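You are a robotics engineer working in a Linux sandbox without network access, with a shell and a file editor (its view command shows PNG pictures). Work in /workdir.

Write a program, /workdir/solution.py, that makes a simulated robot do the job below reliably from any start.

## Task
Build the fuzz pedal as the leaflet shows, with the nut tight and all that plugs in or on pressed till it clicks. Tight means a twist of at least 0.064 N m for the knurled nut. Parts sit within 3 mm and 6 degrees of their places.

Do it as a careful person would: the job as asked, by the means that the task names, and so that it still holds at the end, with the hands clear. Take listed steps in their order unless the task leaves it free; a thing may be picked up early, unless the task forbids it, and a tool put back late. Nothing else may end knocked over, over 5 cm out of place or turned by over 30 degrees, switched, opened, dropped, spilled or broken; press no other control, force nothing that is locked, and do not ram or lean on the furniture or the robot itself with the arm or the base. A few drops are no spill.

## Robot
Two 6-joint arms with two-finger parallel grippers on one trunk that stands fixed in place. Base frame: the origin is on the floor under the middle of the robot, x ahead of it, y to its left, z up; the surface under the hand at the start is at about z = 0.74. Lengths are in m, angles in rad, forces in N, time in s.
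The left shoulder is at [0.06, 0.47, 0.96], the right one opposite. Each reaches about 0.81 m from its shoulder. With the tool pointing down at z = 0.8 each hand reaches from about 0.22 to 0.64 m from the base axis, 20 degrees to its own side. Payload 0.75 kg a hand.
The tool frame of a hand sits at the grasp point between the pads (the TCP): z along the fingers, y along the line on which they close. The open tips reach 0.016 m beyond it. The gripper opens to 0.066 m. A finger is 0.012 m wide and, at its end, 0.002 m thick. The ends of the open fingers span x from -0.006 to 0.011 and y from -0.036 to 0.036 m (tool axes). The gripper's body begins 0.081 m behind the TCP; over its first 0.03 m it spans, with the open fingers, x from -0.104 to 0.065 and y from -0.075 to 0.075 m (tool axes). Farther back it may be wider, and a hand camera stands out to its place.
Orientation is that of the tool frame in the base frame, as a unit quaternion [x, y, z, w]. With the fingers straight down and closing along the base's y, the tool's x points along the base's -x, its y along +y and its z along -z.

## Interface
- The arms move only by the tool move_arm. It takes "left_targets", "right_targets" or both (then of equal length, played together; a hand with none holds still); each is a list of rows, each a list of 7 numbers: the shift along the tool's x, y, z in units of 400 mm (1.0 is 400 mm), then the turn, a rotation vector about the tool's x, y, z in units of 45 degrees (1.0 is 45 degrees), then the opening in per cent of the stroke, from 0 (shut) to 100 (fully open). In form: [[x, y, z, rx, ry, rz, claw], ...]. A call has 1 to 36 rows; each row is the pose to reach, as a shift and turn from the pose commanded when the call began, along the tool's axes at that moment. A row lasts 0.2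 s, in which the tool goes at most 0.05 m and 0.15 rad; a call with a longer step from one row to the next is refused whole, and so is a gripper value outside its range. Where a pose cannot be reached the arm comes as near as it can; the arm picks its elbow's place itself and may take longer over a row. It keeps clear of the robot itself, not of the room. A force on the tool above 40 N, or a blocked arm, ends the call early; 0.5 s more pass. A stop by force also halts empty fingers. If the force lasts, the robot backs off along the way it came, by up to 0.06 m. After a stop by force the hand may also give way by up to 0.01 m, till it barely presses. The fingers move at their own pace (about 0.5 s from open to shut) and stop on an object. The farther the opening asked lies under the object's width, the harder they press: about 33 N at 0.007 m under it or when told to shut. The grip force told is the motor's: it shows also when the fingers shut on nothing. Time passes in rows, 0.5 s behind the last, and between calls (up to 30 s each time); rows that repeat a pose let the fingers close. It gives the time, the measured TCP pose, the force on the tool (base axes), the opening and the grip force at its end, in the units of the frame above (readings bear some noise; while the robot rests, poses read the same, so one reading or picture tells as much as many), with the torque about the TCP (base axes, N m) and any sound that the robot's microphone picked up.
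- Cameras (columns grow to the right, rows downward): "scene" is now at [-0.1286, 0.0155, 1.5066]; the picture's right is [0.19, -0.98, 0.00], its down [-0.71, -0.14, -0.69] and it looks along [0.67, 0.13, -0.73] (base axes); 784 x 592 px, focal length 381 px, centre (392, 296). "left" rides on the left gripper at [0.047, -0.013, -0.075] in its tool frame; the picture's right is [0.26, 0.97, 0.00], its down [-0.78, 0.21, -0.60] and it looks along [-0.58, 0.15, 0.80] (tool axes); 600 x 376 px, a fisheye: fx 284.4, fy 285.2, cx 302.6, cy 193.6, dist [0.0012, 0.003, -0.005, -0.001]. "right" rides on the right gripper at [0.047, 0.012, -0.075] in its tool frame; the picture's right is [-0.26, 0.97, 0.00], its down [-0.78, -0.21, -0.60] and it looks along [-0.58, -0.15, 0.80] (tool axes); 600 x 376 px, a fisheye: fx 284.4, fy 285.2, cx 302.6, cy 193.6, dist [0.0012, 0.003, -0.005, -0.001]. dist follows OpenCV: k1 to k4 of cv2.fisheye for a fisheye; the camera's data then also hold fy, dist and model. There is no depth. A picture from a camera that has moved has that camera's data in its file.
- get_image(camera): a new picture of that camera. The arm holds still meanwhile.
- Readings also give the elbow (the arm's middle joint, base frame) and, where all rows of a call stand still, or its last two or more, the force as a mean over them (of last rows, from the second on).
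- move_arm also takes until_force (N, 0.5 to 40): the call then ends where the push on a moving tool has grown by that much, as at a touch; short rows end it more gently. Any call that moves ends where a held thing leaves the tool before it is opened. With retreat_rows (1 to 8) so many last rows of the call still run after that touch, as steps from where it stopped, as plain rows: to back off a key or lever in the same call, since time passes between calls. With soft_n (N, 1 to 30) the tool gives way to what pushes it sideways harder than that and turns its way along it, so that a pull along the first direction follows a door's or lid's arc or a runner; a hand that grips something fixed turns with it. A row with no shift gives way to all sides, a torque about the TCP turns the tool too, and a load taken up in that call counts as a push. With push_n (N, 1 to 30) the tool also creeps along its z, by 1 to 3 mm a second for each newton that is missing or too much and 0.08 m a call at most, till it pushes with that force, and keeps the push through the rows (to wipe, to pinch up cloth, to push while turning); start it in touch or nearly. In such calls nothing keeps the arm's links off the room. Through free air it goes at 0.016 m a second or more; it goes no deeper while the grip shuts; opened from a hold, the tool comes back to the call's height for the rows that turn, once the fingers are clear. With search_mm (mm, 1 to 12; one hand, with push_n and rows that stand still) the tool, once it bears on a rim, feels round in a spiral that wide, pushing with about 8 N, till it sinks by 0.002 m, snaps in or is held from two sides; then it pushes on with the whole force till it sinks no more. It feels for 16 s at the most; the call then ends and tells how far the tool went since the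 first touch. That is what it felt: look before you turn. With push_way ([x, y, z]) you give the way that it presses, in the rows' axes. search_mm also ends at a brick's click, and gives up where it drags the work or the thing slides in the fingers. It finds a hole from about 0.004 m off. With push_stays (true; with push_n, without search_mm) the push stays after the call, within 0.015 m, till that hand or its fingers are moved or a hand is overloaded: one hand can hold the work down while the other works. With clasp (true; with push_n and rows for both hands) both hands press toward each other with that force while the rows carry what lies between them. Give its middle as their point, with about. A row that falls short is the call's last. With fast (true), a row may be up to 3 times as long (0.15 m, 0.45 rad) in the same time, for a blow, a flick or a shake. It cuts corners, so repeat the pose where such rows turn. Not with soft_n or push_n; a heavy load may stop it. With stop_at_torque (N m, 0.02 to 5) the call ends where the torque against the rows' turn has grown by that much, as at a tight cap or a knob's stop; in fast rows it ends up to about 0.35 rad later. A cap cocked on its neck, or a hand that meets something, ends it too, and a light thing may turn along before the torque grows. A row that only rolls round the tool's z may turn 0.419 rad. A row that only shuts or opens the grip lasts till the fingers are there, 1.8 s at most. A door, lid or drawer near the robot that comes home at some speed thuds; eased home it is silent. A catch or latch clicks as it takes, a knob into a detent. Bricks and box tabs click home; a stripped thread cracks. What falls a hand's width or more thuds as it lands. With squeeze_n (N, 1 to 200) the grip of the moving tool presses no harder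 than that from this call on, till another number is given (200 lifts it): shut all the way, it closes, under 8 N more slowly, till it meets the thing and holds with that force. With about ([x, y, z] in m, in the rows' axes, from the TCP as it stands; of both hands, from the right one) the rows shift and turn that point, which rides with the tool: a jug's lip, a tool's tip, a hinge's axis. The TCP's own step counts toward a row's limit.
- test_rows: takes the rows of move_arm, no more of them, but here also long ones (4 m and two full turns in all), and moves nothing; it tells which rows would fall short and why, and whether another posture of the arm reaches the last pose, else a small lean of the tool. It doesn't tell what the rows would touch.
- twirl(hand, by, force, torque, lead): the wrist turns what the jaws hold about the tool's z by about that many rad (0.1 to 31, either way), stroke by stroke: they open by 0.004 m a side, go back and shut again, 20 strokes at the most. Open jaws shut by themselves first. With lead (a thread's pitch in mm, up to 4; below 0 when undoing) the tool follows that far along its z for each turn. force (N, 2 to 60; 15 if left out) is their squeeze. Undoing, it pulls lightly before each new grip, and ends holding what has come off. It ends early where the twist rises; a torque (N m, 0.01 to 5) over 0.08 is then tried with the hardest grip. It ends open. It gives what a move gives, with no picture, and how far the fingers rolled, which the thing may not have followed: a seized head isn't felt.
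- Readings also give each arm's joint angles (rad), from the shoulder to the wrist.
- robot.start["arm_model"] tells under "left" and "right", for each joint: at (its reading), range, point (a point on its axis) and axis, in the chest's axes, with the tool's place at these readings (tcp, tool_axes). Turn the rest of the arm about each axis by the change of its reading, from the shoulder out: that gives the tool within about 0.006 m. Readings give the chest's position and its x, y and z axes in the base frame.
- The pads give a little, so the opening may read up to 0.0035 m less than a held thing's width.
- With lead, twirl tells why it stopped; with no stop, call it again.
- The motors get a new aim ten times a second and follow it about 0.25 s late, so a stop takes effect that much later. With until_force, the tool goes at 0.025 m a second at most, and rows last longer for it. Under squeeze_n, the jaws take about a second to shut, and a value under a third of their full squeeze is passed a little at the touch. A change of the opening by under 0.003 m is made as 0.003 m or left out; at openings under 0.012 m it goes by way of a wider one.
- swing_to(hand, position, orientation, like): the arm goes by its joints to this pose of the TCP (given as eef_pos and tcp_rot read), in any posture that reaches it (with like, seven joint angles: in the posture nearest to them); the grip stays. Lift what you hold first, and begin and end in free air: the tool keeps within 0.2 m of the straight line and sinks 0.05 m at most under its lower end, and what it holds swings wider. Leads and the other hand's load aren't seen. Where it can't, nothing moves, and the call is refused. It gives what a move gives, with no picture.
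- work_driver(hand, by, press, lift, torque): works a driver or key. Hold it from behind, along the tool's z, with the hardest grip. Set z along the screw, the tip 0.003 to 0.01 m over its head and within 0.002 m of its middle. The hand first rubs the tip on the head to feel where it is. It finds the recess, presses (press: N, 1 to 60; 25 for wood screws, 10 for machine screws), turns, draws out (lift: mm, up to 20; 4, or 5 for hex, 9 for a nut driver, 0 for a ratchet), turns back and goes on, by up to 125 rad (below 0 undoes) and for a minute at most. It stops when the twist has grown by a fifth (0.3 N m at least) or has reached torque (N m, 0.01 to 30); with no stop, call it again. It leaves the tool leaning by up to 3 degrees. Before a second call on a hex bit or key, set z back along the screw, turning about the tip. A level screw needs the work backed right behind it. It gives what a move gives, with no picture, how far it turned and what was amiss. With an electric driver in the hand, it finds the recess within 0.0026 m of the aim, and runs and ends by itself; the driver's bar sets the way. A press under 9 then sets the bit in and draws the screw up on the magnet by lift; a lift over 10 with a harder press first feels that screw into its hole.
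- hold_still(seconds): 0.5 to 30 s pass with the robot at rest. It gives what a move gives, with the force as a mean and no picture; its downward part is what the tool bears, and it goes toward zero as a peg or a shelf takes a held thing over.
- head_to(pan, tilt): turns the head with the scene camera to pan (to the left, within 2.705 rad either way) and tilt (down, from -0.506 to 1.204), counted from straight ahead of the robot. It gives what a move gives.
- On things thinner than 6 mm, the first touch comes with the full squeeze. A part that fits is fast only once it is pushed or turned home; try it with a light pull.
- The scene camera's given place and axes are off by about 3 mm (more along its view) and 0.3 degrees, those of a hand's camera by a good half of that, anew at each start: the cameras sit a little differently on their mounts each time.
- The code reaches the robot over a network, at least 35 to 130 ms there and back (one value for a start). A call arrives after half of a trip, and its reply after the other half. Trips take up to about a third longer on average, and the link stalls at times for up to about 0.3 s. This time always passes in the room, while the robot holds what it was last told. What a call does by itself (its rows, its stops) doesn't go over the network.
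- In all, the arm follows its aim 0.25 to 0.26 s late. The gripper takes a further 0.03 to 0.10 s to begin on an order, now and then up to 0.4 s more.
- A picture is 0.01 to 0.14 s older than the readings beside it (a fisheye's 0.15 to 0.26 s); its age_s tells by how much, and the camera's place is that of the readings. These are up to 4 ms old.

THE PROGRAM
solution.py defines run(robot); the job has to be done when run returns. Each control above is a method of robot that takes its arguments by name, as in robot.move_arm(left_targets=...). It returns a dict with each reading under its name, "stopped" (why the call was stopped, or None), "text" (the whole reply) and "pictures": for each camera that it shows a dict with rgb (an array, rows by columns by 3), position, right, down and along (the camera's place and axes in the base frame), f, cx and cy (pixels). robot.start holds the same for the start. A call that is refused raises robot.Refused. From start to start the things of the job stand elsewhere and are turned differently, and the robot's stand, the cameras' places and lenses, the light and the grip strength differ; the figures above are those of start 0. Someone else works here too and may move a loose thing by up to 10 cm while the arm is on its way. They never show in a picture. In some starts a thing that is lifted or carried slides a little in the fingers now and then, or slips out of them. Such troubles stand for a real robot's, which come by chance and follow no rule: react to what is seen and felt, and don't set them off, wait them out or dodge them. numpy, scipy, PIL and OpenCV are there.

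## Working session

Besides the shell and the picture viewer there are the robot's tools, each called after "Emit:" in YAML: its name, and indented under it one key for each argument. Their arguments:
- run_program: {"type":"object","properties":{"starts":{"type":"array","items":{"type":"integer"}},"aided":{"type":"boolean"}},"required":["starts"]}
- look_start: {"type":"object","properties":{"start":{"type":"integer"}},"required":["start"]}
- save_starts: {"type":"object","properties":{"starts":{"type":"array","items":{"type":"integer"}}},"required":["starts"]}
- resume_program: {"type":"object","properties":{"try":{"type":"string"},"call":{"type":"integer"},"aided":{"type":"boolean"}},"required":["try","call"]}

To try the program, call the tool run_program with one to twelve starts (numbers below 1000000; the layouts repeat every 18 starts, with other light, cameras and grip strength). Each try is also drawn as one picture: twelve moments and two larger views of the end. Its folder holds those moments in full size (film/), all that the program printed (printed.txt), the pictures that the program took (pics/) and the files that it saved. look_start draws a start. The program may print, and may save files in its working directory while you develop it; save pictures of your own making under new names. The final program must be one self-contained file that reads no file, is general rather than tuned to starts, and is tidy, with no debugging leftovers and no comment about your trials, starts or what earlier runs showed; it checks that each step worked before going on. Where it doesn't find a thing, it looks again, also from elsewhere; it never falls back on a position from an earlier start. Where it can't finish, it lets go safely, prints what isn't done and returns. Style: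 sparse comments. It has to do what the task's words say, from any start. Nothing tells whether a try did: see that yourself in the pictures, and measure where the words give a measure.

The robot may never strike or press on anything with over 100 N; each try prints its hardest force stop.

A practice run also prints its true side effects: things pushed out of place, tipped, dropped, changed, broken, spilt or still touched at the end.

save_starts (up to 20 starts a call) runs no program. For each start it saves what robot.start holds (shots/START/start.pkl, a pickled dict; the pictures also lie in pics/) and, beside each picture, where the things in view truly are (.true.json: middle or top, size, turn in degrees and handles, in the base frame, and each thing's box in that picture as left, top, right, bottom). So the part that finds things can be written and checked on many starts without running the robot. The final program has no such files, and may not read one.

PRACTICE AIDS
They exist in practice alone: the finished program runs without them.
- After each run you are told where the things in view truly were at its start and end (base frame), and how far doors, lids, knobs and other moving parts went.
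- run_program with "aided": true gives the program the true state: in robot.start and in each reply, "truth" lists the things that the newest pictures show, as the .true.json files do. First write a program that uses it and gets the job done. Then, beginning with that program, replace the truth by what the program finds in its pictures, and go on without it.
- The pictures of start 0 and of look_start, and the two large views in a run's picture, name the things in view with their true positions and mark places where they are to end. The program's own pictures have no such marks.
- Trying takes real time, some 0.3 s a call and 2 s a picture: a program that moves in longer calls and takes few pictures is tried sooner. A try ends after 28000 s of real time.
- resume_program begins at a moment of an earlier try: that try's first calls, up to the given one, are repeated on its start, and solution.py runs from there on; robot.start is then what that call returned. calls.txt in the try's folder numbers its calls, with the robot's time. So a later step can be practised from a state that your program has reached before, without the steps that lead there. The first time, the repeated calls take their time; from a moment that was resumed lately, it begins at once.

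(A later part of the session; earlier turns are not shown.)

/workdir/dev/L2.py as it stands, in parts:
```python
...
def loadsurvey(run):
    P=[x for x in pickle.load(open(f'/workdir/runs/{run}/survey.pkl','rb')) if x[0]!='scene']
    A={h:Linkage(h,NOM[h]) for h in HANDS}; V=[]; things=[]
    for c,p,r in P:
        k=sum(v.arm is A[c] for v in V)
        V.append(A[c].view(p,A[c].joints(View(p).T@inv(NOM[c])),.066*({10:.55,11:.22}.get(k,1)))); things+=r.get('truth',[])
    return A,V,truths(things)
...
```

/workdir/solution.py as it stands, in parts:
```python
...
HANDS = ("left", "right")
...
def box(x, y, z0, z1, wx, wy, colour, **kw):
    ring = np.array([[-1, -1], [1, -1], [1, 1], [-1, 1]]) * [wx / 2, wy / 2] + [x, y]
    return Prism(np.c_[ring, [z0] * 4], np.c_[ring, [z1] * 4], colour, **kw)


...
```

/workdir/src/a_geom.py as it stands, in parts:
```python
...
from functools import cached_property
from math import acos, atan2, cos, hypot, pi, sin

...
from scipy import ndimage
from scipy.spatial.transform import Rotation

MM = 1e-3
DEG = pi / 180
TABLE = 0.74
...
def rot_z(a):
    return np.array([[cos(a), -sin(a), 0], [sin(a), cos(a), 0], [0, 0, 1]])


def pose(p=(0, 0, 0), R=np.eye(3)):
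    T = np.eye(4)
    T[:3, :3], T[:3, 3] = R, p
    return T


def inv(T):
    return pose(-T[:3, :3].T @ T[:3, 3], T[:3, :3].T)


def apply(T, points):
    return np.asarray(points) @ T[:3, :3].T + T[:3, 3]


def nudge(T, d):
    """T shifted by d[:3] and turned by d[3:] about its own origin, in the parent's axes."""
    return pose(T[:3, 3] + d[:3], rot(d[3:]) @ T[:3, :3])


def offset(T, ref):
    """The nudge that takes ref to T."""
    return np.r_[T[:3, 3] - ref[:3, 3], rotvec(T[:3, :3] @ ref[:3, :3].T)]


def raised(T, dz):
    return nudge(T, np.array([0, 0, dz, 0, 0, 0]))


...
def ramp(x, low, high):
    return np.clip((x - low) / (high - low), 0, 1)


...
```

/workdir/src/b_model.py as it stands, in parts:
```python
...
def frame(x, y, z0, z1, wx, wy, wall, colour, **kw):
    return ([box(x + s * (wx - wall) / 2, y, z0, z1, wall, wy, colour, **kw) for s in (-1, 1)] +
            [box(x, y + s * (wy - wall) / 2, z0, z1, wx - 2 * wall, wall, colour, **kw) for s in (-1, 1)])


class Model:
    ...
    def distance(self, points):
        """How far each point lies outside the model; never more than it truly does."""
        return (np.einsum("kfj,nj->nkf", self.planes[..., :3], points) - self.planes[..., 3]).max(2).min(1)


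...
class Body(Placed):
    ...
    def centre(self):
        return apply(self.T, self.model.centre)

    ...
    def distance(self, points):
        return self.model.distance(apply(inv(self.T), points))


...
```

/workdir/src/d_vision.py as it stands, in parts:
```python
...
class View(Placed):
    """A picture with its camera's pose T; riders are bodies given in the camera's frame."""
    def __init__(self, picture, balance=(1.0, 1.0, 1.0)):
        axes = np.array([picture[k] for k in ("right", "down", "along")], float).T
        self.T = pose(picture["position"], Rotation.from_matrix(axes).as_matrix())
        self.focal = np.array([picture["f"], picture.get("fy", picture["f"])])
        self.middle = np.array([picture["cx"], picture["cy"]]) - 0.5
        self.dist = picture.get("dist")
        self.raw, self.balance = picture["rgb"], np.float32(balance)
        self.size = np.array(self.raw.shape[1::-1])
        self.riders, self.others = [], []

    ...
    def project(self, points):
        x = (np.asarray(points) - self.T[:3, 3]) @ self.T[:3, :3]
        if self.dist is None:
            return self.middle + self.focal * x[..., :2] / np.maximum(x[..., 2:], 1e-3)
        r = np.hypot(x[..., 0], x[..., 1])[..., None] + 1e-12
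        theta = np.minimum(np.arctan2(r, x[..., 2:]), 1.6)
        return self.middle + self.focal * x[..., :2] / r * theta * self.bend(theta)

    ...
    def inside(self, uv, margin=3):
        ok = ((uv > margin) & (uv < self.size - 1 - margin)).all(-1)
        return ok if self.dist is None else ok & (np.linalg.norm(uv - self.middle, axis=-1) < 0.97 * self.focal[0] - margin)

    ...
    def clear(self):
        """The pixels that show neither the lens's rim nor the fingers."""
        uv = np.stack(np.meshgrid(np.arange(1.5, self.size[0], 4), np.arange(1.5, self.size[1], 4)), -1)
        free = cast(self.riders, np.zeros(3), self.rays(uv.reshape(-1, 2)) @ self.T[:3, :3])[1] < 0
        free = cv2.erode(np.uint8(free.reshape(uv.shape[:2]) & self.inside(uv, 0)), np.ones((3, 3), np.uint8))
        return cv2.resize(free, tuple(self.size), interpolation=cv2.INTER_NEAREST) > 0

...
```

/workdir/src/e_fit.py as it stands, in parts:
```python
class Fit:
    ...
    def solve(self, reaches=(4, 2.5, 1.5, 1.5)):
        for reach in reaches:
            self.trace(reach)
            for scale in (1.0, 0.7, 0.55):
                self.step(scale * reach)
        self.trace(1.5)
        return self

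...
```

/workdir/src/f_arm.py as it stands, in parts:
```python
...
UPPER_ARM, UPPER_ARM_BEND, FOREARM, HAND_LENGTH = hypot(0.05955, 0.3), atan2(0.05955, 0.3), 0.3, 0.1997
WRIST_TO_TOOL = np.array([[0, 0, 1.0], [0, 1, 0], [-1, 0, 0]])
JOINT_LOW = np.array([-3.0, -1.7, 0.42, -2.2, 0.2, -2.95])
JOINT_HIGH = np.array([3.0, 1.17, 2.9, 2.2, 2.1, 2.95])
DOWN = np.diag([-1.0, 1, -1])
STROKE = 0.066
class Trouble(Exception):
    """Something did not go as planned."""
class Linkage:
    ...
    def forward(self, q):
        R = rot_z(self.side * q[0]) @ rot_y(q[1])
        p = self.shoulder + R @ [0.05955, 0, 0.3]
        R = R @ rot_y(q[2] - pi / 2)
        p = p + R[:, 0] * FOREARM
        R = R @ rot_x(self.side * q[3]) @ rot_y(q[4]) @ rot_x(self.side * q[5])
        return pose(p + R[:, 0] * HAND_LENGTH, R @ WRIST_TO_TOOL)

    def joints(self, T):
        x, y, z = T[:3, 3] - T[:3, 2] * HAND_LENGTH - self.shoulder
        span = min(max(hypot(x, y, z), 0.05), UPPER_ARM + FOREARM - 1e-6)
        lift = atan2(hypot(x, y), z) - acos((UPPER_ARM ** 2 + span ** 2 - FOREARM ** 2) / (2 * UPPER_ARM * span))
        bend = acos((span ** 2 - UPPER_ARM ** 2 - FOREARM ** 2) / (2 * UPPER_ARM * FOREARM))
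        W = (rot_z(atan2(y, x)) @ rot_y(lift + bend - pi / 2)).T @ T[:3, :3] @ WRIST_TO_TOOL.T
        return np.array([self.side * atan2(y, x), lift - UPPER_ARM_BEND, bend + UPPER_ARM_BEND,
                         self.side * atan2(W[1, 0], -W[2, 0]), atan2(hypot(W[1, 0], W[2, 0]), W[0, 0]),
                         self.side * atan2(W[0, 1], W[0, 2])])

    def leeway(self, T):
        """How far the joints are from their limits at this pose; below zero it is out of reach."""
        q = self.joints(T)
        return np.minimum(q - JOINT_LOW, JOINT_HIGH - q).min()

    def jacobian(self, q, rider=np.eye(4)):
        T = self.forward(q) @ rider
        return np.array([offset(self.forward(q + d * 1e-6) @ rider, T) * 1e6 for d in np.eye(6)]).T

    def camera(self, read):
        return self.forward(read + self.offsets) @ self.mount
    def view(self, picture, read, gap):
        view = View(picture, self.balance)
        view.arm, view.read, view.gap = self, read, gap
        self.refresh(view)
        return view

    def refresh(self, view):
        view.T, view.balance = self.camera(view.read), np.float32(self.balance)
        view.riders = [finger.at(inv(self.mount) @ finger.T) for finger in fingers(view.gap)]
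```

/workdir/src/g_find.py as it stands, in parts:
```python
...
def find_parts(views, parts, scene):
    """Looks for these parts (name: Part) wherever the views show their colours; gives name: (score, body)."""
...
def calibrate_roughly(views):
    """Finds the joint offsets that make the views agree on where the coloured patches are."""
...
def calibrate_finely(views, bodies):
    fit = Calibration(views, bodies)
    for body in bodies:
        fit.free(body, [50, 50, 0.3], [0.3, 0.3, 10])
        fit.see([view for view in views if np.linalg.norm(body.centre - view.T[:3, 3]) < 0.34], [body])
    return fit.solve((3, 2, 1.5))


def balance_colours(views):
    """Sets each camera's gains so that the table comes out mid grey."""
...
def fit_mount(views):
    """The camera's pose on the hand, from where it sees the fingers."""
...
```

View /workdir/pics/m.png

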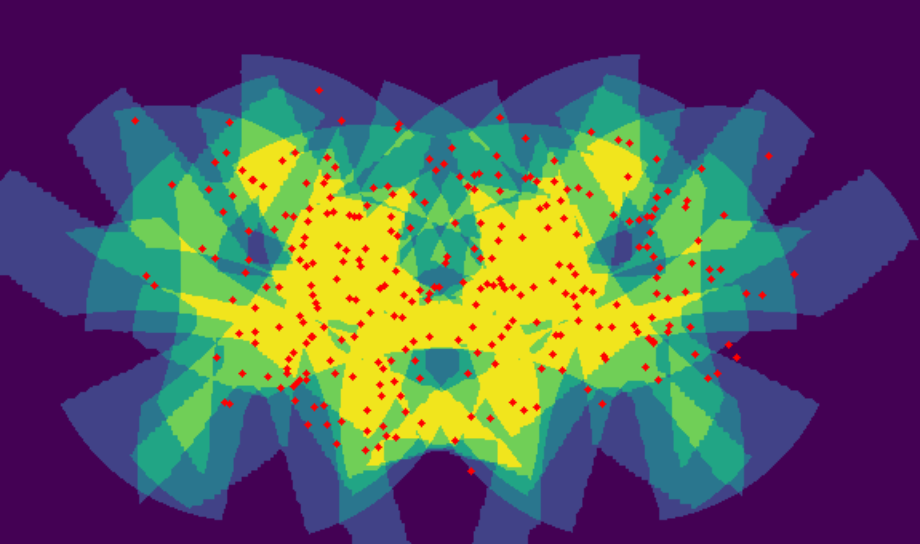

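```bash
cd /workdir; python3 - <<'EOF'
s=open('src/f_arm.py').read()
old=s[s.index("    def joints(self, T):"):s.index("    def jacobian(")]
new='''    def joints(self, T):
        """The joint angles for a tool pose, or for each of a list of them."""
        T = np.asarray(T)
        x, y, z = (T[..., :3, 3] - T[..., :3, 2] * HAND_LENGTH - self.shoulder).T
        span = np.clip(np.sqrt(x * x + y * y + z * z), 0.05, UPPER_ARM + FOREARM - 1e-6)
        lift = np.arctan2(np.hypot(x, y), z) - np.arccos((UPPER_ARM ** 2 + span ** 2 - FOREARM ** 2) / (2 * UPPER_ARM * span))
        bend = np.arccos((span ** 2 - UPPER_ARM ** 2 - FOREARM ** 2) / (2 * UPPER_ARM * FOREARM))
        turn = np.arctan2(y, x)
        forearm = Rotation.from_euler("ZY", np.array([turn, lift + bend - pi / 2]).T)
        W = (forearm.inv().as_matrix() @ T[..., :3, :3] @ WRIST_TO_TOOL.T).T
        return np.array([self.side * turn, lift - UPPER_ARM_BEND, bend + UPPER_ARM_BEND,
                         self.side * np.arctan2(W[0, 1], -W[0, 2]), np.arctan2(np.hypot(W[0, 1], W[0, 2]), W[0, 0]),
                         self.side * np.arctan2(W[1, 0], W[2, 0])]).T

    def leeway(self, T):
        """How far the joints are from their limits at a pose; below zero it is out of reach."""
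        q = self.joints(T) - self.offsets
        return np.minimum(q - JOINT_LOW, JOINT_HIGH - q).min(-1)

'''
s=s.replace(old,new)
s=s.rstrip('\n')+'''


def hull_points():
    def rings(low, high, shares, across):
        u, v = np.meshgrid(np.linspace(0, 1, across[0]), np.linspace(0, 1, across[1]))
        mix = np.stack([(1 - u) * (1 - v), u * (1 - v), u * v, (1 - u) * v], -1).reshape(-1, 4)
        return np.vstack([mix @ (low + (high - low) * share) for share in shares])

    blade = rings(*np.split(FINGERS[1].prisms[0].points, 2), np.linspace(0, 1, 14) ** 1.5, (5, 2))
    carrier = rings(*np.split(box(3, 17, -50, -81, 52, 22, "finger").points, 2), (0, 1), (5, 2))
    body = rings(*np.split(box(-19.5, 0, -81, -111, 169, 150, "finger").points, 2), (0,), (12, 11))
    return np.vstack([blade, carrier]), np.vstack([body, body[[0, 11, -12, -1]] - [0, 0, 0.03]])


FINGER_HULL, BODY_HULL = hull_points()


def hull(gap):
    """Points on the outside of a hand, in its tool frame."""
    return np.vstack([(FINGER_HULL + [0, gap / 2, 0]) * [1, s, 1] for s in (-1, 1)] + [BODY_HULL])


class Arm(Linkage):
    """Drives one arm, leaning against each joint's friction and learning how far it droops."""

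    def __init__(self, robot, hand, readings):
        self.robot, self.hand, self.readings = robot, hand, readings
        super().__init__(hand, inv(self.reported) @ View(readings["pictures"][hand]).T)
        self.aim, self.aim_known = self.read, False
        self.droop, self.lean = np.zeros(6), np.zeros(6)
        self.opening, self.load = STROKE, None

    def reading(self, name):
        return np.array(self.readings[f"{self.hand}_{name}"], float)

    @property
    def reported(self):
        return pose(self.reading("eef_pos"), Rotation.from_quat(self.reading("tcp_rot")).as_matrix())

    @property
    def read(self):
        return self.joints(self.reported)

    @property
    def tool(self):
        return self.forward(self.read + self.offsets)

    @property
    def gap(self):
        return float(self.reading("finger_gap"))

    def call(self, name, **arguments):
        reply = getattr(self.robot, name)(**arguments)
        self.readings.update(reply)
        return reply

    def send(self, aims, **options):
        """Plays joint aims as rows; gives the reply's text."""
        rows, text = [], ""
        for before, after in zip([self.aim] + list(aims), aims):
            step = offset(self.forward(after), self.forward(before))
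            count = int(max(np.linalg.norm(step[:3]) / 0.046, np.linalg.norm(step[3:]) / 0.14)) + 1
            rows += list(np.linspace(before, after, count + 1)[1:])
        for part in np.array_split(np.array(rows), (len(rows) + 35) // 36):
            start = inv(self.forward(self.aim))
            steps = [offset(start @ self.forward(aim), np.eye(4)) / np.repeat([0.4, pi / 4], 3) for aim in part]
            targets = [[*step.tolist(), 100 * self.opening / STROKE] for step in steps]
            reply = self.call("move_arm", **{f"{self.hand}_targets": targets}, **options)
            self.aim, text = part[-1], text + reply["text"]
            if reply["stopped"] or "out of reach" in reply["text"]:
                self.aim, self.aim_known = self.read, False
                raise Trouble(reply["stopped"] or "a pose was out of reach")
        return text

    def aim_for(self, q, step):
        self.lean = np.clip(self.lean + step / 0.001, -1, 1)
        return q - self.offsets + self.droop + self.lean * np.array([5.3, 8.5 + 8.5 * abs(q[1]), 7.5, 3, 2, 4.5]) * 1e-3

    def paced(self, path, stride):
        """Rows along a path of joint angles that start and end gently."""
        poses = [self.forward(q) for q in path]
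        steps = np.array([offset(a, b) for a, b in zip(poses[1:], poses)])
        costs = np.maximum(np.linalg.norm(steps[:, :3], axis=1) / stride, np.linalg.norm(steps[:, 3:], axis=1) / 0.12)
        costs = np.r_[0, np.cumsum(costs + 1e-9)]
        count = int(costs[-1] + 1.7)
        marks = np.minimum((np.arange(count) + 0.5) / max(count - 1, 0.5), 1) * costs[-1]
        return list(np.array([np.interp(marks, costs, joint) for joint in np.transpose(path)]).T)

    def straight(self, start, end):
        return self.joints([nudge(start, offset(end, start) * share) for share in np.linspace(0, 1, 9)])

    def follow(self, rows, learn=True, rest=1):
        aims = [self.aim_for(q, q - before) for before, q in zip([self.read + self.offsets] + rows, rows)]
        text = self.send(aims + aims[-1:] * rest)
        if learn:
            miss = rows[-1] - self.offsets - self.read
            self.droop = np.clip(self.droop + miss * (np.abs(self.lean) > 0.9) * [0.8, 0.8, 0.8, 0.6, 0.5, 0.6], -0.05, 0.05)
        return text

    def line(self, T, stride=0.025, **options):
        return self.follow(self.paced(self.straight(self.tool, T), stride), **options)

    def anchor(self):
        """Makes the robot's command equal to the aim again; only in free air."""
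        if not self.aim_known:
            T = self.forward(self.aim)
            self.call("swing_to", hand=self.hand, position=T[:3, 3].tolist(),
                      orientation=Rotation.from_matrix(T[:3, :3]).as_quat().tolist(), like=self.reading("joint angles").tolist())
            self.aim_known = True

    def miss(self, T):
        """From the fingertips to where they would be at T."""
        return apply(T, FINGERTIP) - apply(self.tool, FINGERTIP)

    def settle(self, T, within, tries=6):
        """Creeps up to T with the three large joints, since the wrist sticks and slips."""
        for _ in range(tries):
            miss = self.miss(T)
            if np.linalg.norm(miss * [1, 1, 0.6]) < within:
                break
            q, lean, wrist = self.read + self.offsets, self.lean.copy(), self.aim[3:]
            step = np.r_[np.linalg.solve(self.jacobian(q, pose(FINGERTIP))[:3, :3], miss).clip(-0.03, 0.03), 0, 0, 0]
            aim = np.r_[self.aim_for(q + step, 2 * step)[:3], wrist]
            self.send([aim])
            self.droop[:3] += 0.6 * (q + step - self.offsets - self.read)[:3] * (np.abs(self.lean[:3]) > 0.9)
        return np.linalg.norm(self.miss(T))

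    def grip(self, opening):
        self.opening = min(opening, STROKE)
        return self.send([self.aim] * 2)

    def look(self):
        return self.view(self.robot.get_image(camera=self.hand)["pictures"][self.hand], self.read, self.gap)


'''
open('src/f_arm.py','w').write(s)
EOF
cat > src/h_plan.py <<'EOF'


# ---------------------------------------------------------------- planning

class Bench:
    """What stands on the table, and the room that it leaves."""

    def __init__(self):
        self.bodies, self.far = {}, 0.61
        self.fence = ConvexHull(CORE)

    def mark_out(self):
        """The parts show how far the free table top reaches."""
        points = np.vstack([body.points[:, :2] for body in self.bodies.values()] + [self.fence.points])
        self.fence, self.far = ConvexHull(points), max(self.far, points[:, 0].max() + 8 * MM)

    def outside(self, points):
        return (points[..., :2] @ self.fence.equations[:, :2].T + self.fence.equations[:, 2]).max(-1)

    def ground(self, points):
        """The height to stay above: table, strange things at the sides, leaflets at the back."""
        sides = np.clip(2 * (self.outside(points) - 0.03), 0, 0.09) * (np.abs(points[..., 1]) > 0.2)
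        return TABLE + np.maximum(sides, 2.8 * (points[..., 0] - self.far))

    def others(self, name=None):
        return [body for body in self.bodies.values() if body.name != name]

    def room(self, points, name, limit):
        """Each point's distance from the ground and from all bodies but one, if under limit."""
        room = np.minimum(points[:, 2] - self.ground(points), limit)
        for body in self.others(name):
            local = apply(inv(body.T), points)
            near = np.nonzero(((local > body.model.low - limit) & (local < body.model.high + limit)).all(1))[0]
            if len(near):
                room[near] = np.minimum(room[near], body.model.distance(local[near]))
        return room

    def clearance(self, T, gap, name):
        """The room round a hand, in units of the least that will do."""
        points = hull(gap)
        return (self.room(apply(T, points), name, 0.012) / (0.4 * MM + 0.035 * (FINGERTIP[2] - points[:, 2]))).min()

    def lift_needed(self, points, name):
        needed = (self.ground(points) - points[:, 2]).max()
        for body in self.others(name):
            near = np.linalg.norm(points[:, :2] - body.centre[:2], axis=1) < body.model.radius + 0.015
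            if near.any():
                needed = max(needed, body.points[:, 2].max() - points[near, 2].min())
        return max(needed + 0.015, 0.0)

    def travel(self, arm, T):
        """Up, across just over everything on the way, and straight down to T."""
        points, name = hull(max(arm.opening, arm.gap))[::3], arm.load and arm.load.name
        if arm.load:
            points = np.vstack([points, arm.load.points])

        def lifted(T):
            return raised(T, self.lift_needed(apply(T, points), name))

        start, end = lifted(arm.tool), lifted(T)
        if not arm.aim_known:
            arm.line(start, learn=False)
            arm.anchor()
        poses = [arm.forward(q) for q in np.linspace(arm.joints(start), arm.joints(end), 40)]
        lifts = ndimage.maximum_filter1d([self.lift_needed(apply(P, points), name) for P in poses], 5)
        poses = [raised(P, lift) for P, lift in zip(poses, ndimage.uniform_filter1d(lifts, 3))]
        legs = [arm.straight(arm.tool, poses[0]), arm.joints(poses), arm.straight(poses[-1], T)]
        legs = [np.clip(leg, JOINT_LOW + arm.offsets - 0.03, JOINT_HIGH + arm.offsets + 0.03) for leg in legs]
        arm.follow([q for leg, stride in zip(legs, (0.025, 0.035, 0.025)) for q in arm.paced(leg, stride)])


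CORE = np.array([[0.3, -0.2], [0.3, 0.2], [0.58, 0.2], [0.58, -0.2]])
EOF
python3 - <<'EOF'
s=open('/workdir/src/a_geom.py').read()
s=s.replace("from scipy.spatial.transform","from scipy.spatial import ConvexHull\nfrom scipy.spatial.transform").replace("from math import acos, atan2","from math import atan2")
open('/workdir/src/a_geom.py','w').write(s)
EOF
cat > dev/cover.py <<'EOF'
exec(open('/workdir/dev/L2.py').read())
A,V,TR=loadsurvey('009_start102'); arm=A['left']; v=V[0]; clear=cv2.erode(np.uint8(v.clear),np.ones((15,15)))
B=Bench()
P=np.array([(x,y,.745) for x in np.arange(.2,.71,.02) for y in np.arange(-.48,.49,.02)])
P=P[(np.hypot(P[:,0]-.06,np.abs(P[:,1])-.47)>.2)]
mirror=np.array([np.abs(P-p*[1,-1,1]).sum(1).argmin() for p in P])
C=[]
H=hull(.066)
for x in np.arange(.24,.66,.03):
  for y in np.arange(-.03,.45,.03):
    for head in range(-180,180,15):
      for slant in (20,30,40,50):
        for dist in(.22,.26):
            along=rot_z(head*DEG)@[sin(slant*DEG),0,-cos(slant*DEG)]; right=rot_z(head*DEG)@[0,1,0]
            C.append(((x,y,head,slant,dist),pose(np.array([x,y,TABLE])-along*dist,np.array([right,np.cross(along,right),along]).T)))
T=np.array([c[1] for c in C])@inv(arm.mount); ok=arm.leeway(T)>.15
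C=[(c,t) for c,t,o in zip(C,T,ok) if o and (lambda p:(p[:,2]-np.maximum(B.ground(p),.80)).min())(apply(t,H[::4]))>.025]
print(len(C))
Q=[];Hd=[]
for (k,c),t in C:
    v.T=c; uv=v.project(P); d=P-c[:3,3]; r=np.linalg.norm(d,axis=1); sl=np.arccos(-d[:,2]/r)/DEG
    i=np.clip(uv,0,v.size-1).astype(int)
    Q.append(v.inside(uv)*clear[i[:,1],i[:,0]]*ramp(-r,-.38,-.24)*(.4+.6*ramp(sl,8,22))*ramp(-sl,-68,-55))
Q=np.float32(Q)
def total(cov): return (1-np.exp(-cov/.9)).sum(-1)
S=[]
N=int(sys.argv[1]); both=Q+Q[:,mirror]
for it in range(N*5):
    if len(S)==N: S.pop(0)
    cov=both[S].sum(0); S.append(int(total(cov+both).argmax()))
cov=both[S].sum(0); print(np.percentile(cov,[0,1,5,20,50]))
q=arm.joints([C[i][1] for i in S]); 
import itertools as it
W=np.array([3,3,3,1.5,1.5,1]); park=arm.joints(pose([.3,.52,1.0],DOWN)); qq=np.vstack([park,q]); D=(np.abs(qq[:,None]-qq)*W).max(-1)
order=list(range(N+1)); L=lambda o:sum(D[a,b] for a,b in zip(o,o[1:]+o[:1]))
for _ in range(50):
    for i in range(1,N):
        for j in range(i+1,N+1):
            o=order[:i]+order[i:j+1][::-1]+order[j+1:]
            if L(o)<L(order)-1e-9: order=o
for i in order[1:]: print(np.round(C[S[i-1]][0][0],2).tolist(),q[i-1])
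im=np.zeros((26,49)); im[np.rint((.7-P[:,0])/.02).astype(int),np.rint((.48-P[:,1])/.02).astype(int)]=cov
cv2.imwrite('/workdir/pics/m.png',cv2.resize(cv2.applyColorMap(np.uint8(np.clip(im,0,4)*63),cv2.COLORMAP_VIRIDIS),None,fx=12,fy=12,interpolation=0))
EOF
export OMP_NUM_THREADS=1; python3 dev/cover.py 12
```

```text
13886
[0.75 1.27 1.77 2.39 2.93]
[0.42, 0.33, -90.0, 30.0, 0.26] [ 0.2   0.19  1.95 -0.13  1.03 -1.56]
[0.48, 0.33, -90.0, 30.0, 0.26] [ 0.17  0.35  1.69 -0.13  1.12 -1.6 ]
[0.54, 0.27, -165.0, 20.0, 0.26] [ 0.39  0.67  1.13 -0.19  1.12 -2.69]
[0.54, 0.27, -165.0, 20.0, 0.26] [ 0.39  0.67  1.13 -0.19  1.12 -2.69]
[0.54, 0.15, -165.0, 20.0, 0.22] [ 0.6   0.92  0.79 -0.23  1.25 -2.49]
[0.54, 0.15, -45.0, 20.0, 0.22] [ 0.59  1.    0.64 -0.06  1.79 -0.46]
[0.36, 0.03, 15.0, 20.0, 0.22] [0.96 0.75 1.12 0.28 1.39 0.9 ]
[0.42, 0.09, 0.0, 20.0, 0.22] [0.8  0.72 1.16 0.21 1.46 0.5 ]
[0.54, 0.39, 165.0, 20.0, 0.26] [0.17 0.55 1.34 0.03 0.96 2.77]
[0.33, 0.15, 0.0, 20.0, 0.22] [0.86 0.4  1.74 0.23 1.21 0.49]
[0.33, 0.21, -15.0, 20.0, 0.22] [0.76 0.28 1.93 0.15 1.19 0.16]
[0.3, 0.33, -90.0, 30.0, 0.26] [ 0.29 -0.16  2.38 -0.14  0.96 -1.46]
```

```bash
cd /workdir; python3 - <<'EOF'
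s=open('dev/cover.py').read()
s=s.replace("S=[]\n","""S=[]
OLD=[(.30,.30,150,30,.25),(.31,.14,-130,28,.25),(.32,-.01,-75,38,.26),(.46,-.01,-45,42,.26),(.60,.03,-35,48,.28),(.48,.13,15,35,.23),(.58,.33,-5,42,.28),(.44,.30,70,32,.25)]
K=np.array([c[0][0] for c in C]); FIX=[int((np.abs(K-o)/[.03,.03,15,10,.04]).sum(1).argmin()) for o in OLD]
""").replace("""for it in range(N*5):
    if len(S)==N: S.pop(0)
    cov=both[S].sum(0); S.append(int(total(cov+both).argmax()))
""","""for it in range(N*3):
    if len(S)==N-len(FIX): S.pop(0)
    cov=both[S+FIX].sum(0); near=np.min([(np.abs(K-K[i])/[.12,.12,60,30,1]).sum(1) for i in S+FIX],0)
    S.append(int((total(cov+both)-100*(near<1.5)).argmax()))
S+=FIX
""")
open('dev/cover.py','w').write(s)
EOF
export OMP_NUM_THREADS=1; python3 dev/cover.py 13
```

```text
13886
[0.01 0.75 1.21 1.86 2.72]
[0.57, 0.33, 0.0, 30.0, 0.26] [0.31 0.47 1.51 0.04 1.28 0.03]
[0.45, 0.3, 75.0, 30.0, 0.26] [0.56 0.39 1.63 0.13 1.09 1.56]
[0.3, 0.3, 135.0, 30.0, 0.26] [0.65 0.17 1.98 0.02 0.88 2.73]
[0.54, 0.39, 165.0, 20.0, 0.26] [0.17 0.55 1.34 0.03 0.96 2.77]
[0.66, 0.12, -15.0, 40.0, 0.26] [ 0.59  0.92  0.73 -0.02  1.43  0.07]
[0.48, 0.12, 15.0, 30.0, 0.22] [0.77 0.7  1.22 0.1  1.29 0.74]
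[0.6, 0.03, -30.0, 50.0, 0.26] [ 0.74  0.71  1.24 -0.06  0.97 -0.02]
[0.45, 0.0, -45.0, 40.0, 0.26] [ 0.9   0.56  1.41 -0.01  1.11 -0.14]
[0.33, 0.0, -75.0, 40.0, 0.26] [ 0.97  0.37  1.74  0.02  0.98 -0.61]
[0.3, 0.15, -135.0, 30.0, 0.26] [ 0.76  0.27  1.83 -0.13  1.05 -1.79]
[0.54, 0.27, -165.0, 20.0, 0.26] [ 0.39  0.67  1.13 -0.19  1.12 -2.69]
[0.45, 0.33, -90.0, 30.0, 0.26] [ 0.18  0.27  1.83 -0.13  1.07 -1.58]
[0.27, 0.27, -60.0, 30.0, 0.26] [ 0.68 -0.24  2.46 -0.05  1.03 -0.6 ]
```

```bash
cd /workdir; cat > src/j_job.py <<'EOF'


# ---------------------------------------------------------------- the job

SURVEY = np.array([[0.68, -0.24, 2.46, -0.05, 1.03, -0.6], [0.18, 0.27, 1.83, -0.13, 1.07, -1.58],
                   [0.39, 0.67, 1.13, -0.19, 1.12, -2.69], [0.76, 0.27, 1.83, -0.13, 1.05, -1.79],
                   [0.97, 0.37, 1.74, 0.02, 0.98, -0.61], [0.9, 0.56, 1.41, -0.3, 1.11, -0.14],
                   [0.74, 0.71, 1.24, -0.06, 0.97, -0.02], [0.77, 0.7, 1.22, 0.3, 1.29, 0.74],
                   [0.59, 0.92, 0.73, -0.02, 1.43, 0.07], [0.31, 0.47, 1.51, 0.04, 1.28, 0.03],
                   [0.56, 0.39, 1.63, 0.13, 1.09, 1.56], [0.65, 0.17, 1.98, 0.02, 0.88, 2.73],
                   [0.17, 0.55, 1.34, 0.03, 0.96, 2.77]])
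PARKED = np.array([-0.15, 0.0, 2.0, 0.0, 1.14, 0.0])


class Job:
    def __init__(self, robot):
        readings = dict(robot.start)
        self.arms = [Arm(robot, hand, readings) for hand in HANDS]
        self.bench, self.active = Bench(), None

    def use(self, arm):
        """Only one hand at a time is over the table."""
        if self.active not in (None, arm):
            self.bench.travel(self.active, self.active.forward(PARKED))
        self.active = arm

    def survey(self):
        for arm in self.arms:
            self.bench.travel(arm, arm.forward(PARKED))
        views = []
        for arm in self.arms:
            self.use(arm)
            own = []
            for q in SURVEY:
                self.bench.travel(arm, arm.forward(q))
                own.append(arm.look())
            arm.balance = balance_colours(own)
            arm.refresh(own[0])
            arm.mount = fit_mount(own[:8])
            views += [arm.view(view.picture, view.read, view.gap) for view in own]
        calibrate_roughly(views)
        found = find_parts(views, KIT, [])
        calibrate_finely(views, [body for score, body in found.values() if score > 0.4])
        self.bench.bodies = {name: body for name, (_, body) in found.items()}
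        self.bench.mark_out()
        self.views = views
        print({n: round(s, 2) for n, (s, b) in found.items()})
EOF
python3 - <<'EOF'
s=open('/workdir/src/d_vision.py').read()
s=s.replace('self.raw, self.balance = picture["rgb"], np.float32(balance)','self.picture, self.raw, self.balance = picture, picture["rgb"], np.float32(balance)')
open('/workdir/src/d_vision.py','w').write(s)
EOF
cat > dev/harness.py <<'EOF'


# ================= development harness =================
import pickle, os, time, io
np.set_printoptions(precision=2, suppress=True, linewidth=200)
BORING = ("left_", "right_", "chest", "head", "time_s", "left joints", "right joints")


class Tap:
    def __init__(self, robot):
        self.__dict__.update(robot=robot, start=robot.start, count=0, Refused=robot.Refused, quiet=False)

    def __getattr__(self, name):
        def call(**kw):
            self.count += 1
            r = getattr(self.robot, name)(**kw)
            extra = [l for l in r["text"].split("\n") if l and not l.startswith(BORING)] if name != "get_image" else []
            if extra:
                print(f"   [{self.count} {name}]", " | ".join(extra))
            return r
        return call


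class Pk(pickle.Pickler):
    def persistent_id(self, o):
        if isinstance(o, Tap): return ("robot",)
        if isinstance(o, type) and globals().get(o.__name__) is o and o.__module__ == __name__: return ("class", o.__name__)
        if isinstance(o, Model):
            for k, p in KIT.items():
                if p.model is o: return ("kit", k)
            for k, m in FINGERS.items():
                if m is o: return ("finger", k)
        if isinstance(o, np.ndarray) and o.ndim == 3 and o.dtype == np.uint8:
            if id(o) not in SAVED:
                SAVED[id(o)] = o, f"{HERE}/im{len(SAVED):04d}.png"
                cv2.imwrite(SAVED[id(o)][1], o[:, :, ::-1])
            return ("im", SAVED[id(o)][1])
        return None

    def reducer_override(self, o):
        if isinstance(o, View):
            return object.__new__, (View,), {k: v for k, v in o.__dict__.items() if k not in ("look", "clear")}
        if type(o).__module__ == __name__ and not isinstance(o, (type, Exception)) and hasattr(o, "__dict__"):
            return object.__new__, (type(o),), o.__dict__
        return NotImplemented


SAVED, HERE, LOADED = {}, os.getcwd(), {}


def dump(name, o):
    with open(name + ".pkl", "wb") as f:
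        Pk(f).dump(o)


def load(path, robot=None):
    class Un(pickle.Unpickler):
        def persistent_load(self, k):
            if k[0] == "robot": return robot
            if k[0] == "class": return globals()[k[1]]
            if k[0] == "kit": return KIT[k[1]].model
            if k[0] == "finger": return FINGERS[k[1]]
            f = k[1] if os.path.exists(k[1]) else os.path.join(os.path.dirname(path), os.path.basename(k[1]))
            if f not in LOADED:
                LOADED[f] = np.ascontiguousarray(cv2.imread(f)[:, :, ::-1]); SAVED[id(LOADED[f])] = LOADED[f], f
            return LOADED[f]
    return Un(open(path, "rb")).load()


def checkpoint(job, tag=""):
    n = job.arms[0].robot.count
    dump(f"ck{n}", job)
    print(f"== checkpoint {n} {tag} t={job.arms[0].readings['time_s']} real={time.time() - T0:.0f}")


def resume(robot, path):
    tap = Tap(robot)
    tap.count = int(path.split("ck")[-1][:-4])
    return load(path, tap)


T0 = time.time()
EOF
cat > dev/build.sh <<'EOF'
#!/bin/bash
cd /workdir; cat src/*.py > solution.py; [ -n "$1" ] && cat dev/harness.py "$1" >> solution.py; python3 -m py_compile solution.py && wc -l solution.py
EOF
chmod +x dev/build.sh
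cat > dev/x1.py <<'EOF'
def run(robot):
    print(__name__, HERE, os.path.exists('/workdir/runs/007_start0/log.pkl'))
    job=Job(Tap(robot)); job.survey(); checkpoint(job)
    arm=job.arms[0]; job.use(arm); B=job.bench
    rng=np.random.default_rng(0)
    for i in range(8):
        T=pose([rng.uniform(.3,.5),rng.uniform(.1,.3),.81],rot_z(rng.uniform(-2,2))@DOWN)
        B.travel(arm,raised(T,.03)); m0=arm.miss(raised(T,.03))*1e3
        arm.line(T); M=[arm.miss(T)*1e3]
        for k in range(5):
            arm.settle(T,0,1); M.append(arm.miss(T)*1e3)
        T2=raised(T,-.005); arm.line(T2)
        print(m0,'|',*M,'| down',arm.miss(T2)*1e3,'rot',offset(arm.tool,T2)[3:]*1e3,'droop',arm.droop*1e3)
EOF
dev/build.sh dev/x1.py
```

```text
1299 solution.py
```

Emit:
run_program:
  starts: [0]

```text
start 0: the program ran to its end; ended at 220 s after 124 calls; force stops 0; side effects: none; picture: runs/010_start0/film.png
truly, at the start (base frame, m): pedal base middle [0.441, 0.007, 0.75], turned -79.0 degrees; pedal cover middle [0.431, -0.1, 0.755], turned -86.0 degrees; switch washer middle [0.564, -0.158, 0.754], turned -86.0 degrees; circuit board middle [0.467, 0.1, 0.756], turned -98.0 degrees; pedal battery middle [0.597, 0.282, 0.748], turned -66.0 degrees; transistor middle [0.553, 0.138, 0.745], turned -74.0 degrees; transistor middle [0.325, 0.175, 0.745], turned 33.0 degrees; white jack socket middle [0.444, 0.162, 0.747], turned -116.0 degrees; black jack socket middle [0.609, 0.182, 0.747], turned -76.0 degrees; red potentiometer middle [0.49, 0.297, 0.748], turned 168.0 degrees; yellow potentiometer middle [0.601, 0.013, 0.748], turned -77.0 degrees; blue potentiometer middle [0.442, 0.202, 0.748], turned 172.0 degrees; foot switch middle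 [0.288, 0.092, 0.748], turned 58.0 degrees; knurled nut middle [0.436, -0.19, 0.744], turned -104.0 degrees; red knob middle [0.567, -0.034, 0.748], turned 116.0 degrees; yellow knob middle [0.386, -0.247, 0.748], turned 43.0 degrees
truly, at the end (base frame, m): pedal base middle [0.441, 0.007, 0.75], turned -79.0 degrees; pedal cover middle [0.431, -0.1, 0.755], turned -86.0 degrees; switch washer middle [0.564, -0.158, 0.754], turned -86.0 degrees; circuit board middle [0.467, 0.1, 0.756], turned -98.0 degrees; pedal battery middle [0.597, 0.282, 0.748], turned -66.0 degrees; transistor middle [0.553, 0.138, 0.745], turned -74.0 degrees; transistor middle [0.325, 0.175, 0.745], turned 33.0 degrees; white jack socket middle [0.444, 0.162, 0.747], turned -116.0 degrees; black jack socket middle [0.609, 0.182, 0.747], turned -76.0 degrees; yellow potentiometer middle [0.601, 0.013, 0.748], turned -77.0 degrees; blue potentiometer middle [0.442, 0.202, 0.748], turned 172.0 degrees; foot switch middle [0.288, 0.092, 0.748], turned 58.0 degrees; knurled nut middle [0.436, -0.19, 0.744], turned -104.0 degrees; red knob middle [0.567, -0.034, 0.748], turned 116.0 degrees; yellow knob middle [0.386, -0.247, 0.748], turned 43.0 degrees; blue knob middle [0.378, -0.185, 0.748], turned 32.0 degrees
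/010_start0 True
{'cover': np.float64(0.69), 'board': np.float64(0.67), 'base': np.float64(0.62), 'battery': np.float64(0.41), 'switch': np.float64(0.45), 'cap': np.float64(0.73), 'red knob': np.float64(0.7), 'red pot': np.float64(0.68), 'blue knob': np.float64(0.73), 'blue pot': np.float64(0.7), 'yellow knob': np.float64(0.72), 'yellow pot': np.float64(0.61), 'transistor 1': np.float64(0.51), 'transistor 2': np.float64(0.47), 'white jack': np.float64(0.65), 'washer': np.float64(0.5), 'black jack': np.float64(0.65), 'nut': np.float64(0.58)}
== checkpoint 59  t=94.7 real=77
[2.04 3.37 4.2 ] | [-0.96 -0.78  0.59] [-0.34 -1.51  0.5 ] [-0.95 -0.63 -1.32] [ 0.1   0.85 -0.11] [ 0.72 -0.08  0.99] [-0.46  1.   -1.32] | down [-1.17 -0.29  0.65] rot [ 0.5  -0.12 -3.74] droop [ -0.24 -22.9   -8.81  -0.88   2.56  -1.55]
[-2.65 -0.05 -3.27] | [ 0.23  0.06 -0.39] [0.27 1.21 0.  ] [-0.27  0.93 -0.9 ] [ 0.61 -0.95  1.12] [-0.14 -0.5  -0.19] [-1.52  1.22 -0.64] | down [0.29 0.48 0.64] rot [-3.06 -0.26  5.36] droop [  0.02 -15.81  -6.75  -0.7    1.9   -5.56]
[ 1.48 -1.02  1.93] | [-0.19  0.25  0.58] [-0.42  0.38  0.28] [-0.42  0.1  -0.81] [ 2.16 -1.38  1.58] [ 0.96 -0.55  1.38] [-1.65  0.82 -0.72] | down [-0.48  0.69 -0.56] rot [-0.34 -3.65 -8.59] droop [ -1.31 -19.51  -7.68   1.5    1.68  -1.42]
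[ 1.52 -0.09  1.17] | [ 0.2  -1.17 -1.23] [-0.41 -0.53  1.06] [-1.19 -0.53  0.63] [-0.2  -0.73 -0.37] [-0.39  0.2   0.53] [ 0.76 -0.36  0.15] | down [-0.71  0.7  -0.45] rot [-4.89 -4.4   0.94] droop [  2.29 -20.52  -7.44  -1.25  -0.46  -0.57]
[0.58 0.8  4.06] | [2.34 0.58 0.3 ] [ 0.29  0.06 -0.11] [-0.22 -0.01 -0.22] [-0.65  0.12  0.27] [-0.05 -0.6  -0.93] [ 0.36 -0.33 -0.72] | down [ 0.53 -1.02  0.48] rot [ 1.23  2.33 -1.83] droop [ -1.26 -21.22 -15.53  -1.12  -0.59   0.76]
[-3.45  1.01 -3.66] | [-0.76  0.66 -1.4 ] [0.12 0.42 0.69] [ 0.55 -0.23  0.79] [ 0.09  0.45 -0.21] [-1.07  0.81 -0.32] [-0.54  0.19 -0.31] | down [-0.33 -0.08  1.44] rot [-0.7  -0.01  1.07] droop [ -0.03 -18.54  -8.14  -0.57   1.31  -0.83]
[-0.39 -1.38  0.43] | [ 1.05  0.56 -0.12] [1.01 0.87 0.8 ] [-1.08  1.51 -0.91] [-1.12  0.34 -1.73] [ 0.92 -0.87  1.88] [0.68 0.02 0.1 ] | down [-1.06  1.21 -0.66] rot [-7.43 -4.75 -3.85] droop [ -1.62 -17.17 -10.18   0.34   3.72   3.88]
[-0.5  -0.08 -1.68] | [ 0.25  1.06 -0.51] [ 0.02 -0.81  0.69] [-0.13 -0.53  0.39] [-0.77  0.34 -0.22] [ 0.33 -0.02 -0.82] [ 0.71 -0.34  1.09] | down [-0.21  0.1   0.43] rot [-4.39 -0.86 -2.25] droop [  0.3  -15.23 -10.79  -1.01   4.51   6.26]
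```

```bash
cd /workdir; cat > dev/x2.py <<'EOF'
def run(robot):
    job=resume(robot,'/workdir/runs/010_start0/ck59.pkl')
    arm=job.arms[0]; job.use(arm); B=job.bench
    rng=np.random.default_rng(0); R={}
    for i in range(5):
        T=pose([rng.uniform(.3,.5),rng.uniform(.1,.3),.81],rot_z(rng.uniform(-2,2))@DOWN)
        B.travel(arm,raised(T,.03)); arm.line(T); q=arm.joints(T)
        up=arm.joints(raised(T,.012))-q; side=np.array([.01,0,np.sign(up[2])*.008,.012,0,.012])
        variants={'fast':([1,1,.6,.2,0],[1,1,0,0,0]),'slow':([1,1,.8,.6,.4,.2,0],[1,1,.5,0,0,0,0]),'along':([1,1,.67,.33,0],[1,1,.67,.33,0]),'one':([1,1,.5,0],[1,1,.5,0])}
        for name,(a,b) in variants.items():
            M=[]
            for k in range(6):
                arm.follow([q+up*x+side*y for x,y in zip(a,b)]); M.append(arm.miss(T)*1e3)
            R.setdefault(name,[]).extend(M[1:])
        band=np.array([5.3, 8.5 + 8.5 * abs(q[1]), 7.5, 3, 3, 4.5]) * 1e-3
        for name,amps in {'dither1':[2,-1.8,1.6,-1.4,1.2,-1,.8,-.6,0],'dither2':[1.6,1.6,-1.4,-1.4,1.2,1.2,-1,-1,.8,.8,0]}.items():
            M=[]; base=q-arm.offsets+arm.droop
            for k in range(6):
                arm.send([base+band*x for x in amps]); M.append(arm.miss(T)*1e3); base=base+.7*(q-arm.offsets-arm.read)
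            R.setdefault(name,[]).extend(M[1:])
    for name,M in R.items(): print(name,np.sqrt(np.mean(np.square(M),0)),np.sort(np.linalg.norm(np.array(M)[:,:2],axis=1))[2::5])
EOF
dev/build.sh dev/x2.py
```

```text
1307 solution.py
```

Emit:
resume_program:
  try: "010_start0"
  call: 59

```text
start 0: the program ran to its end; ended at 505 s after 191 calls; force stops 0; side effects: none; picture: runs/011_start0/film.png
truly, at the start (base frame, m): pedal base middle [0.441, 0.007, 0.75], turned -79.0 degrees; pedal cover middle [0.431, -0.1, 0.755], turned -86.0 degrees; switch washer middle [0.564, -0.158, 0.754], turned -86.0 degrees; circuit board middle [0.467, 0.1, 0.756], turned -98.0 degrees; pedal battery middle [0.597, 0.282, 0.748], turned -66.0 degrees; transistor middle [0.553, 0.138, 0.745], turned -74.0 degrees; transistor middle [0.325, 0.175, 0.745], turned 33.0 degrees; white jack socket middle [0.444, 0.162, 0.747], turned -116.0 degrees; black jack socket middle [0.609, 0.182, 0.747], turned -76.0 degrees; red potentiometer middle [0.49, 0.297, 0.748], turned 168.0 degrees; yellow potentiometer middle [0.601, 0.013, 0.748], turned -77.0 degrees; blue potentiometer middle [0.442, 0.202, 0.748], turned 172.0 degrees; foot switch middle [0.288, 0.092, 0.748], turned 58.0 degrees; knurled nut middle [0.436, -0.19, 0.744], turned -104.0 degrees; red knob middle [0.567, -0.034, 0.748], turned 116.0 degrees; yellow knob middle [0.386, -0.247, 0.748], turned 43.0 degrees
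truly, at the end (base frame, m): pedal base middle [0.441, 0.007, 0.75], turned -79.0 degrees; pedal cover middle [0.431, -0.1, 0.755], turned -86.0 degrees; switch washer middle [0.564, -0.158, 0.754], turned -86.0 degrees; circuit board middle [0.467, 0.1, 0.756], turned -98.0 degrees; pedal battery middle [0.597, 0.282, 0.748], turned -66.0 degrees; transistor middle [0.553, 0.138, 0.745], turned -74.0 degrees; transistor middle [0.325, 0.175, 0.745], turned 33.0 degrees; white jack socket middle [0.444, 0.162, 0.747], turned -116.0 degrees; black jack socket middle [0.609, 0.182, 0.747], turned -76.0 degrees; red potentiometer middle [0.49, 0.297, 0.748], turned 168.0 degrees; yellow potentiometer middle [0.601, 0.013, 0.748], turned -77.0 degrees; blue potentiometer middle [0.442, 0.202, 0.748], turned 172.0 degrees; foot switch middle [0.288, 0.092, 0.748], turned 58.0 degrees; knurled nut middle [0.436, -0.19, 0.744], turned -104.0 degrees; red knob middle [0.567, -0.034, 0.748], turned 116.0 degrees; yellow knob middle [0.386, -0.247, 0.748], turned 43.0 degrees
fast [0.74 0.86 0.86] [0.45 0.59 0.99 1.34 1.67]
slow [0.55 0.82 0.59] [0.54 0.81 0.94 1.03 1.36]
along [0.97 0.88 0.49] [0.42 0.7  0.95 1.52 2.09]
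one [0.92 1.16 0.87] [0.41 0.87 1.34 1.6  2.12]
dither1 [1.15 0.85 1.39] [0.41 0.87 1.11 1.48 2.21]
dither2 [1.58 0.95 1.64] [0.43 0.79 1.33 1.92 2.81]
```

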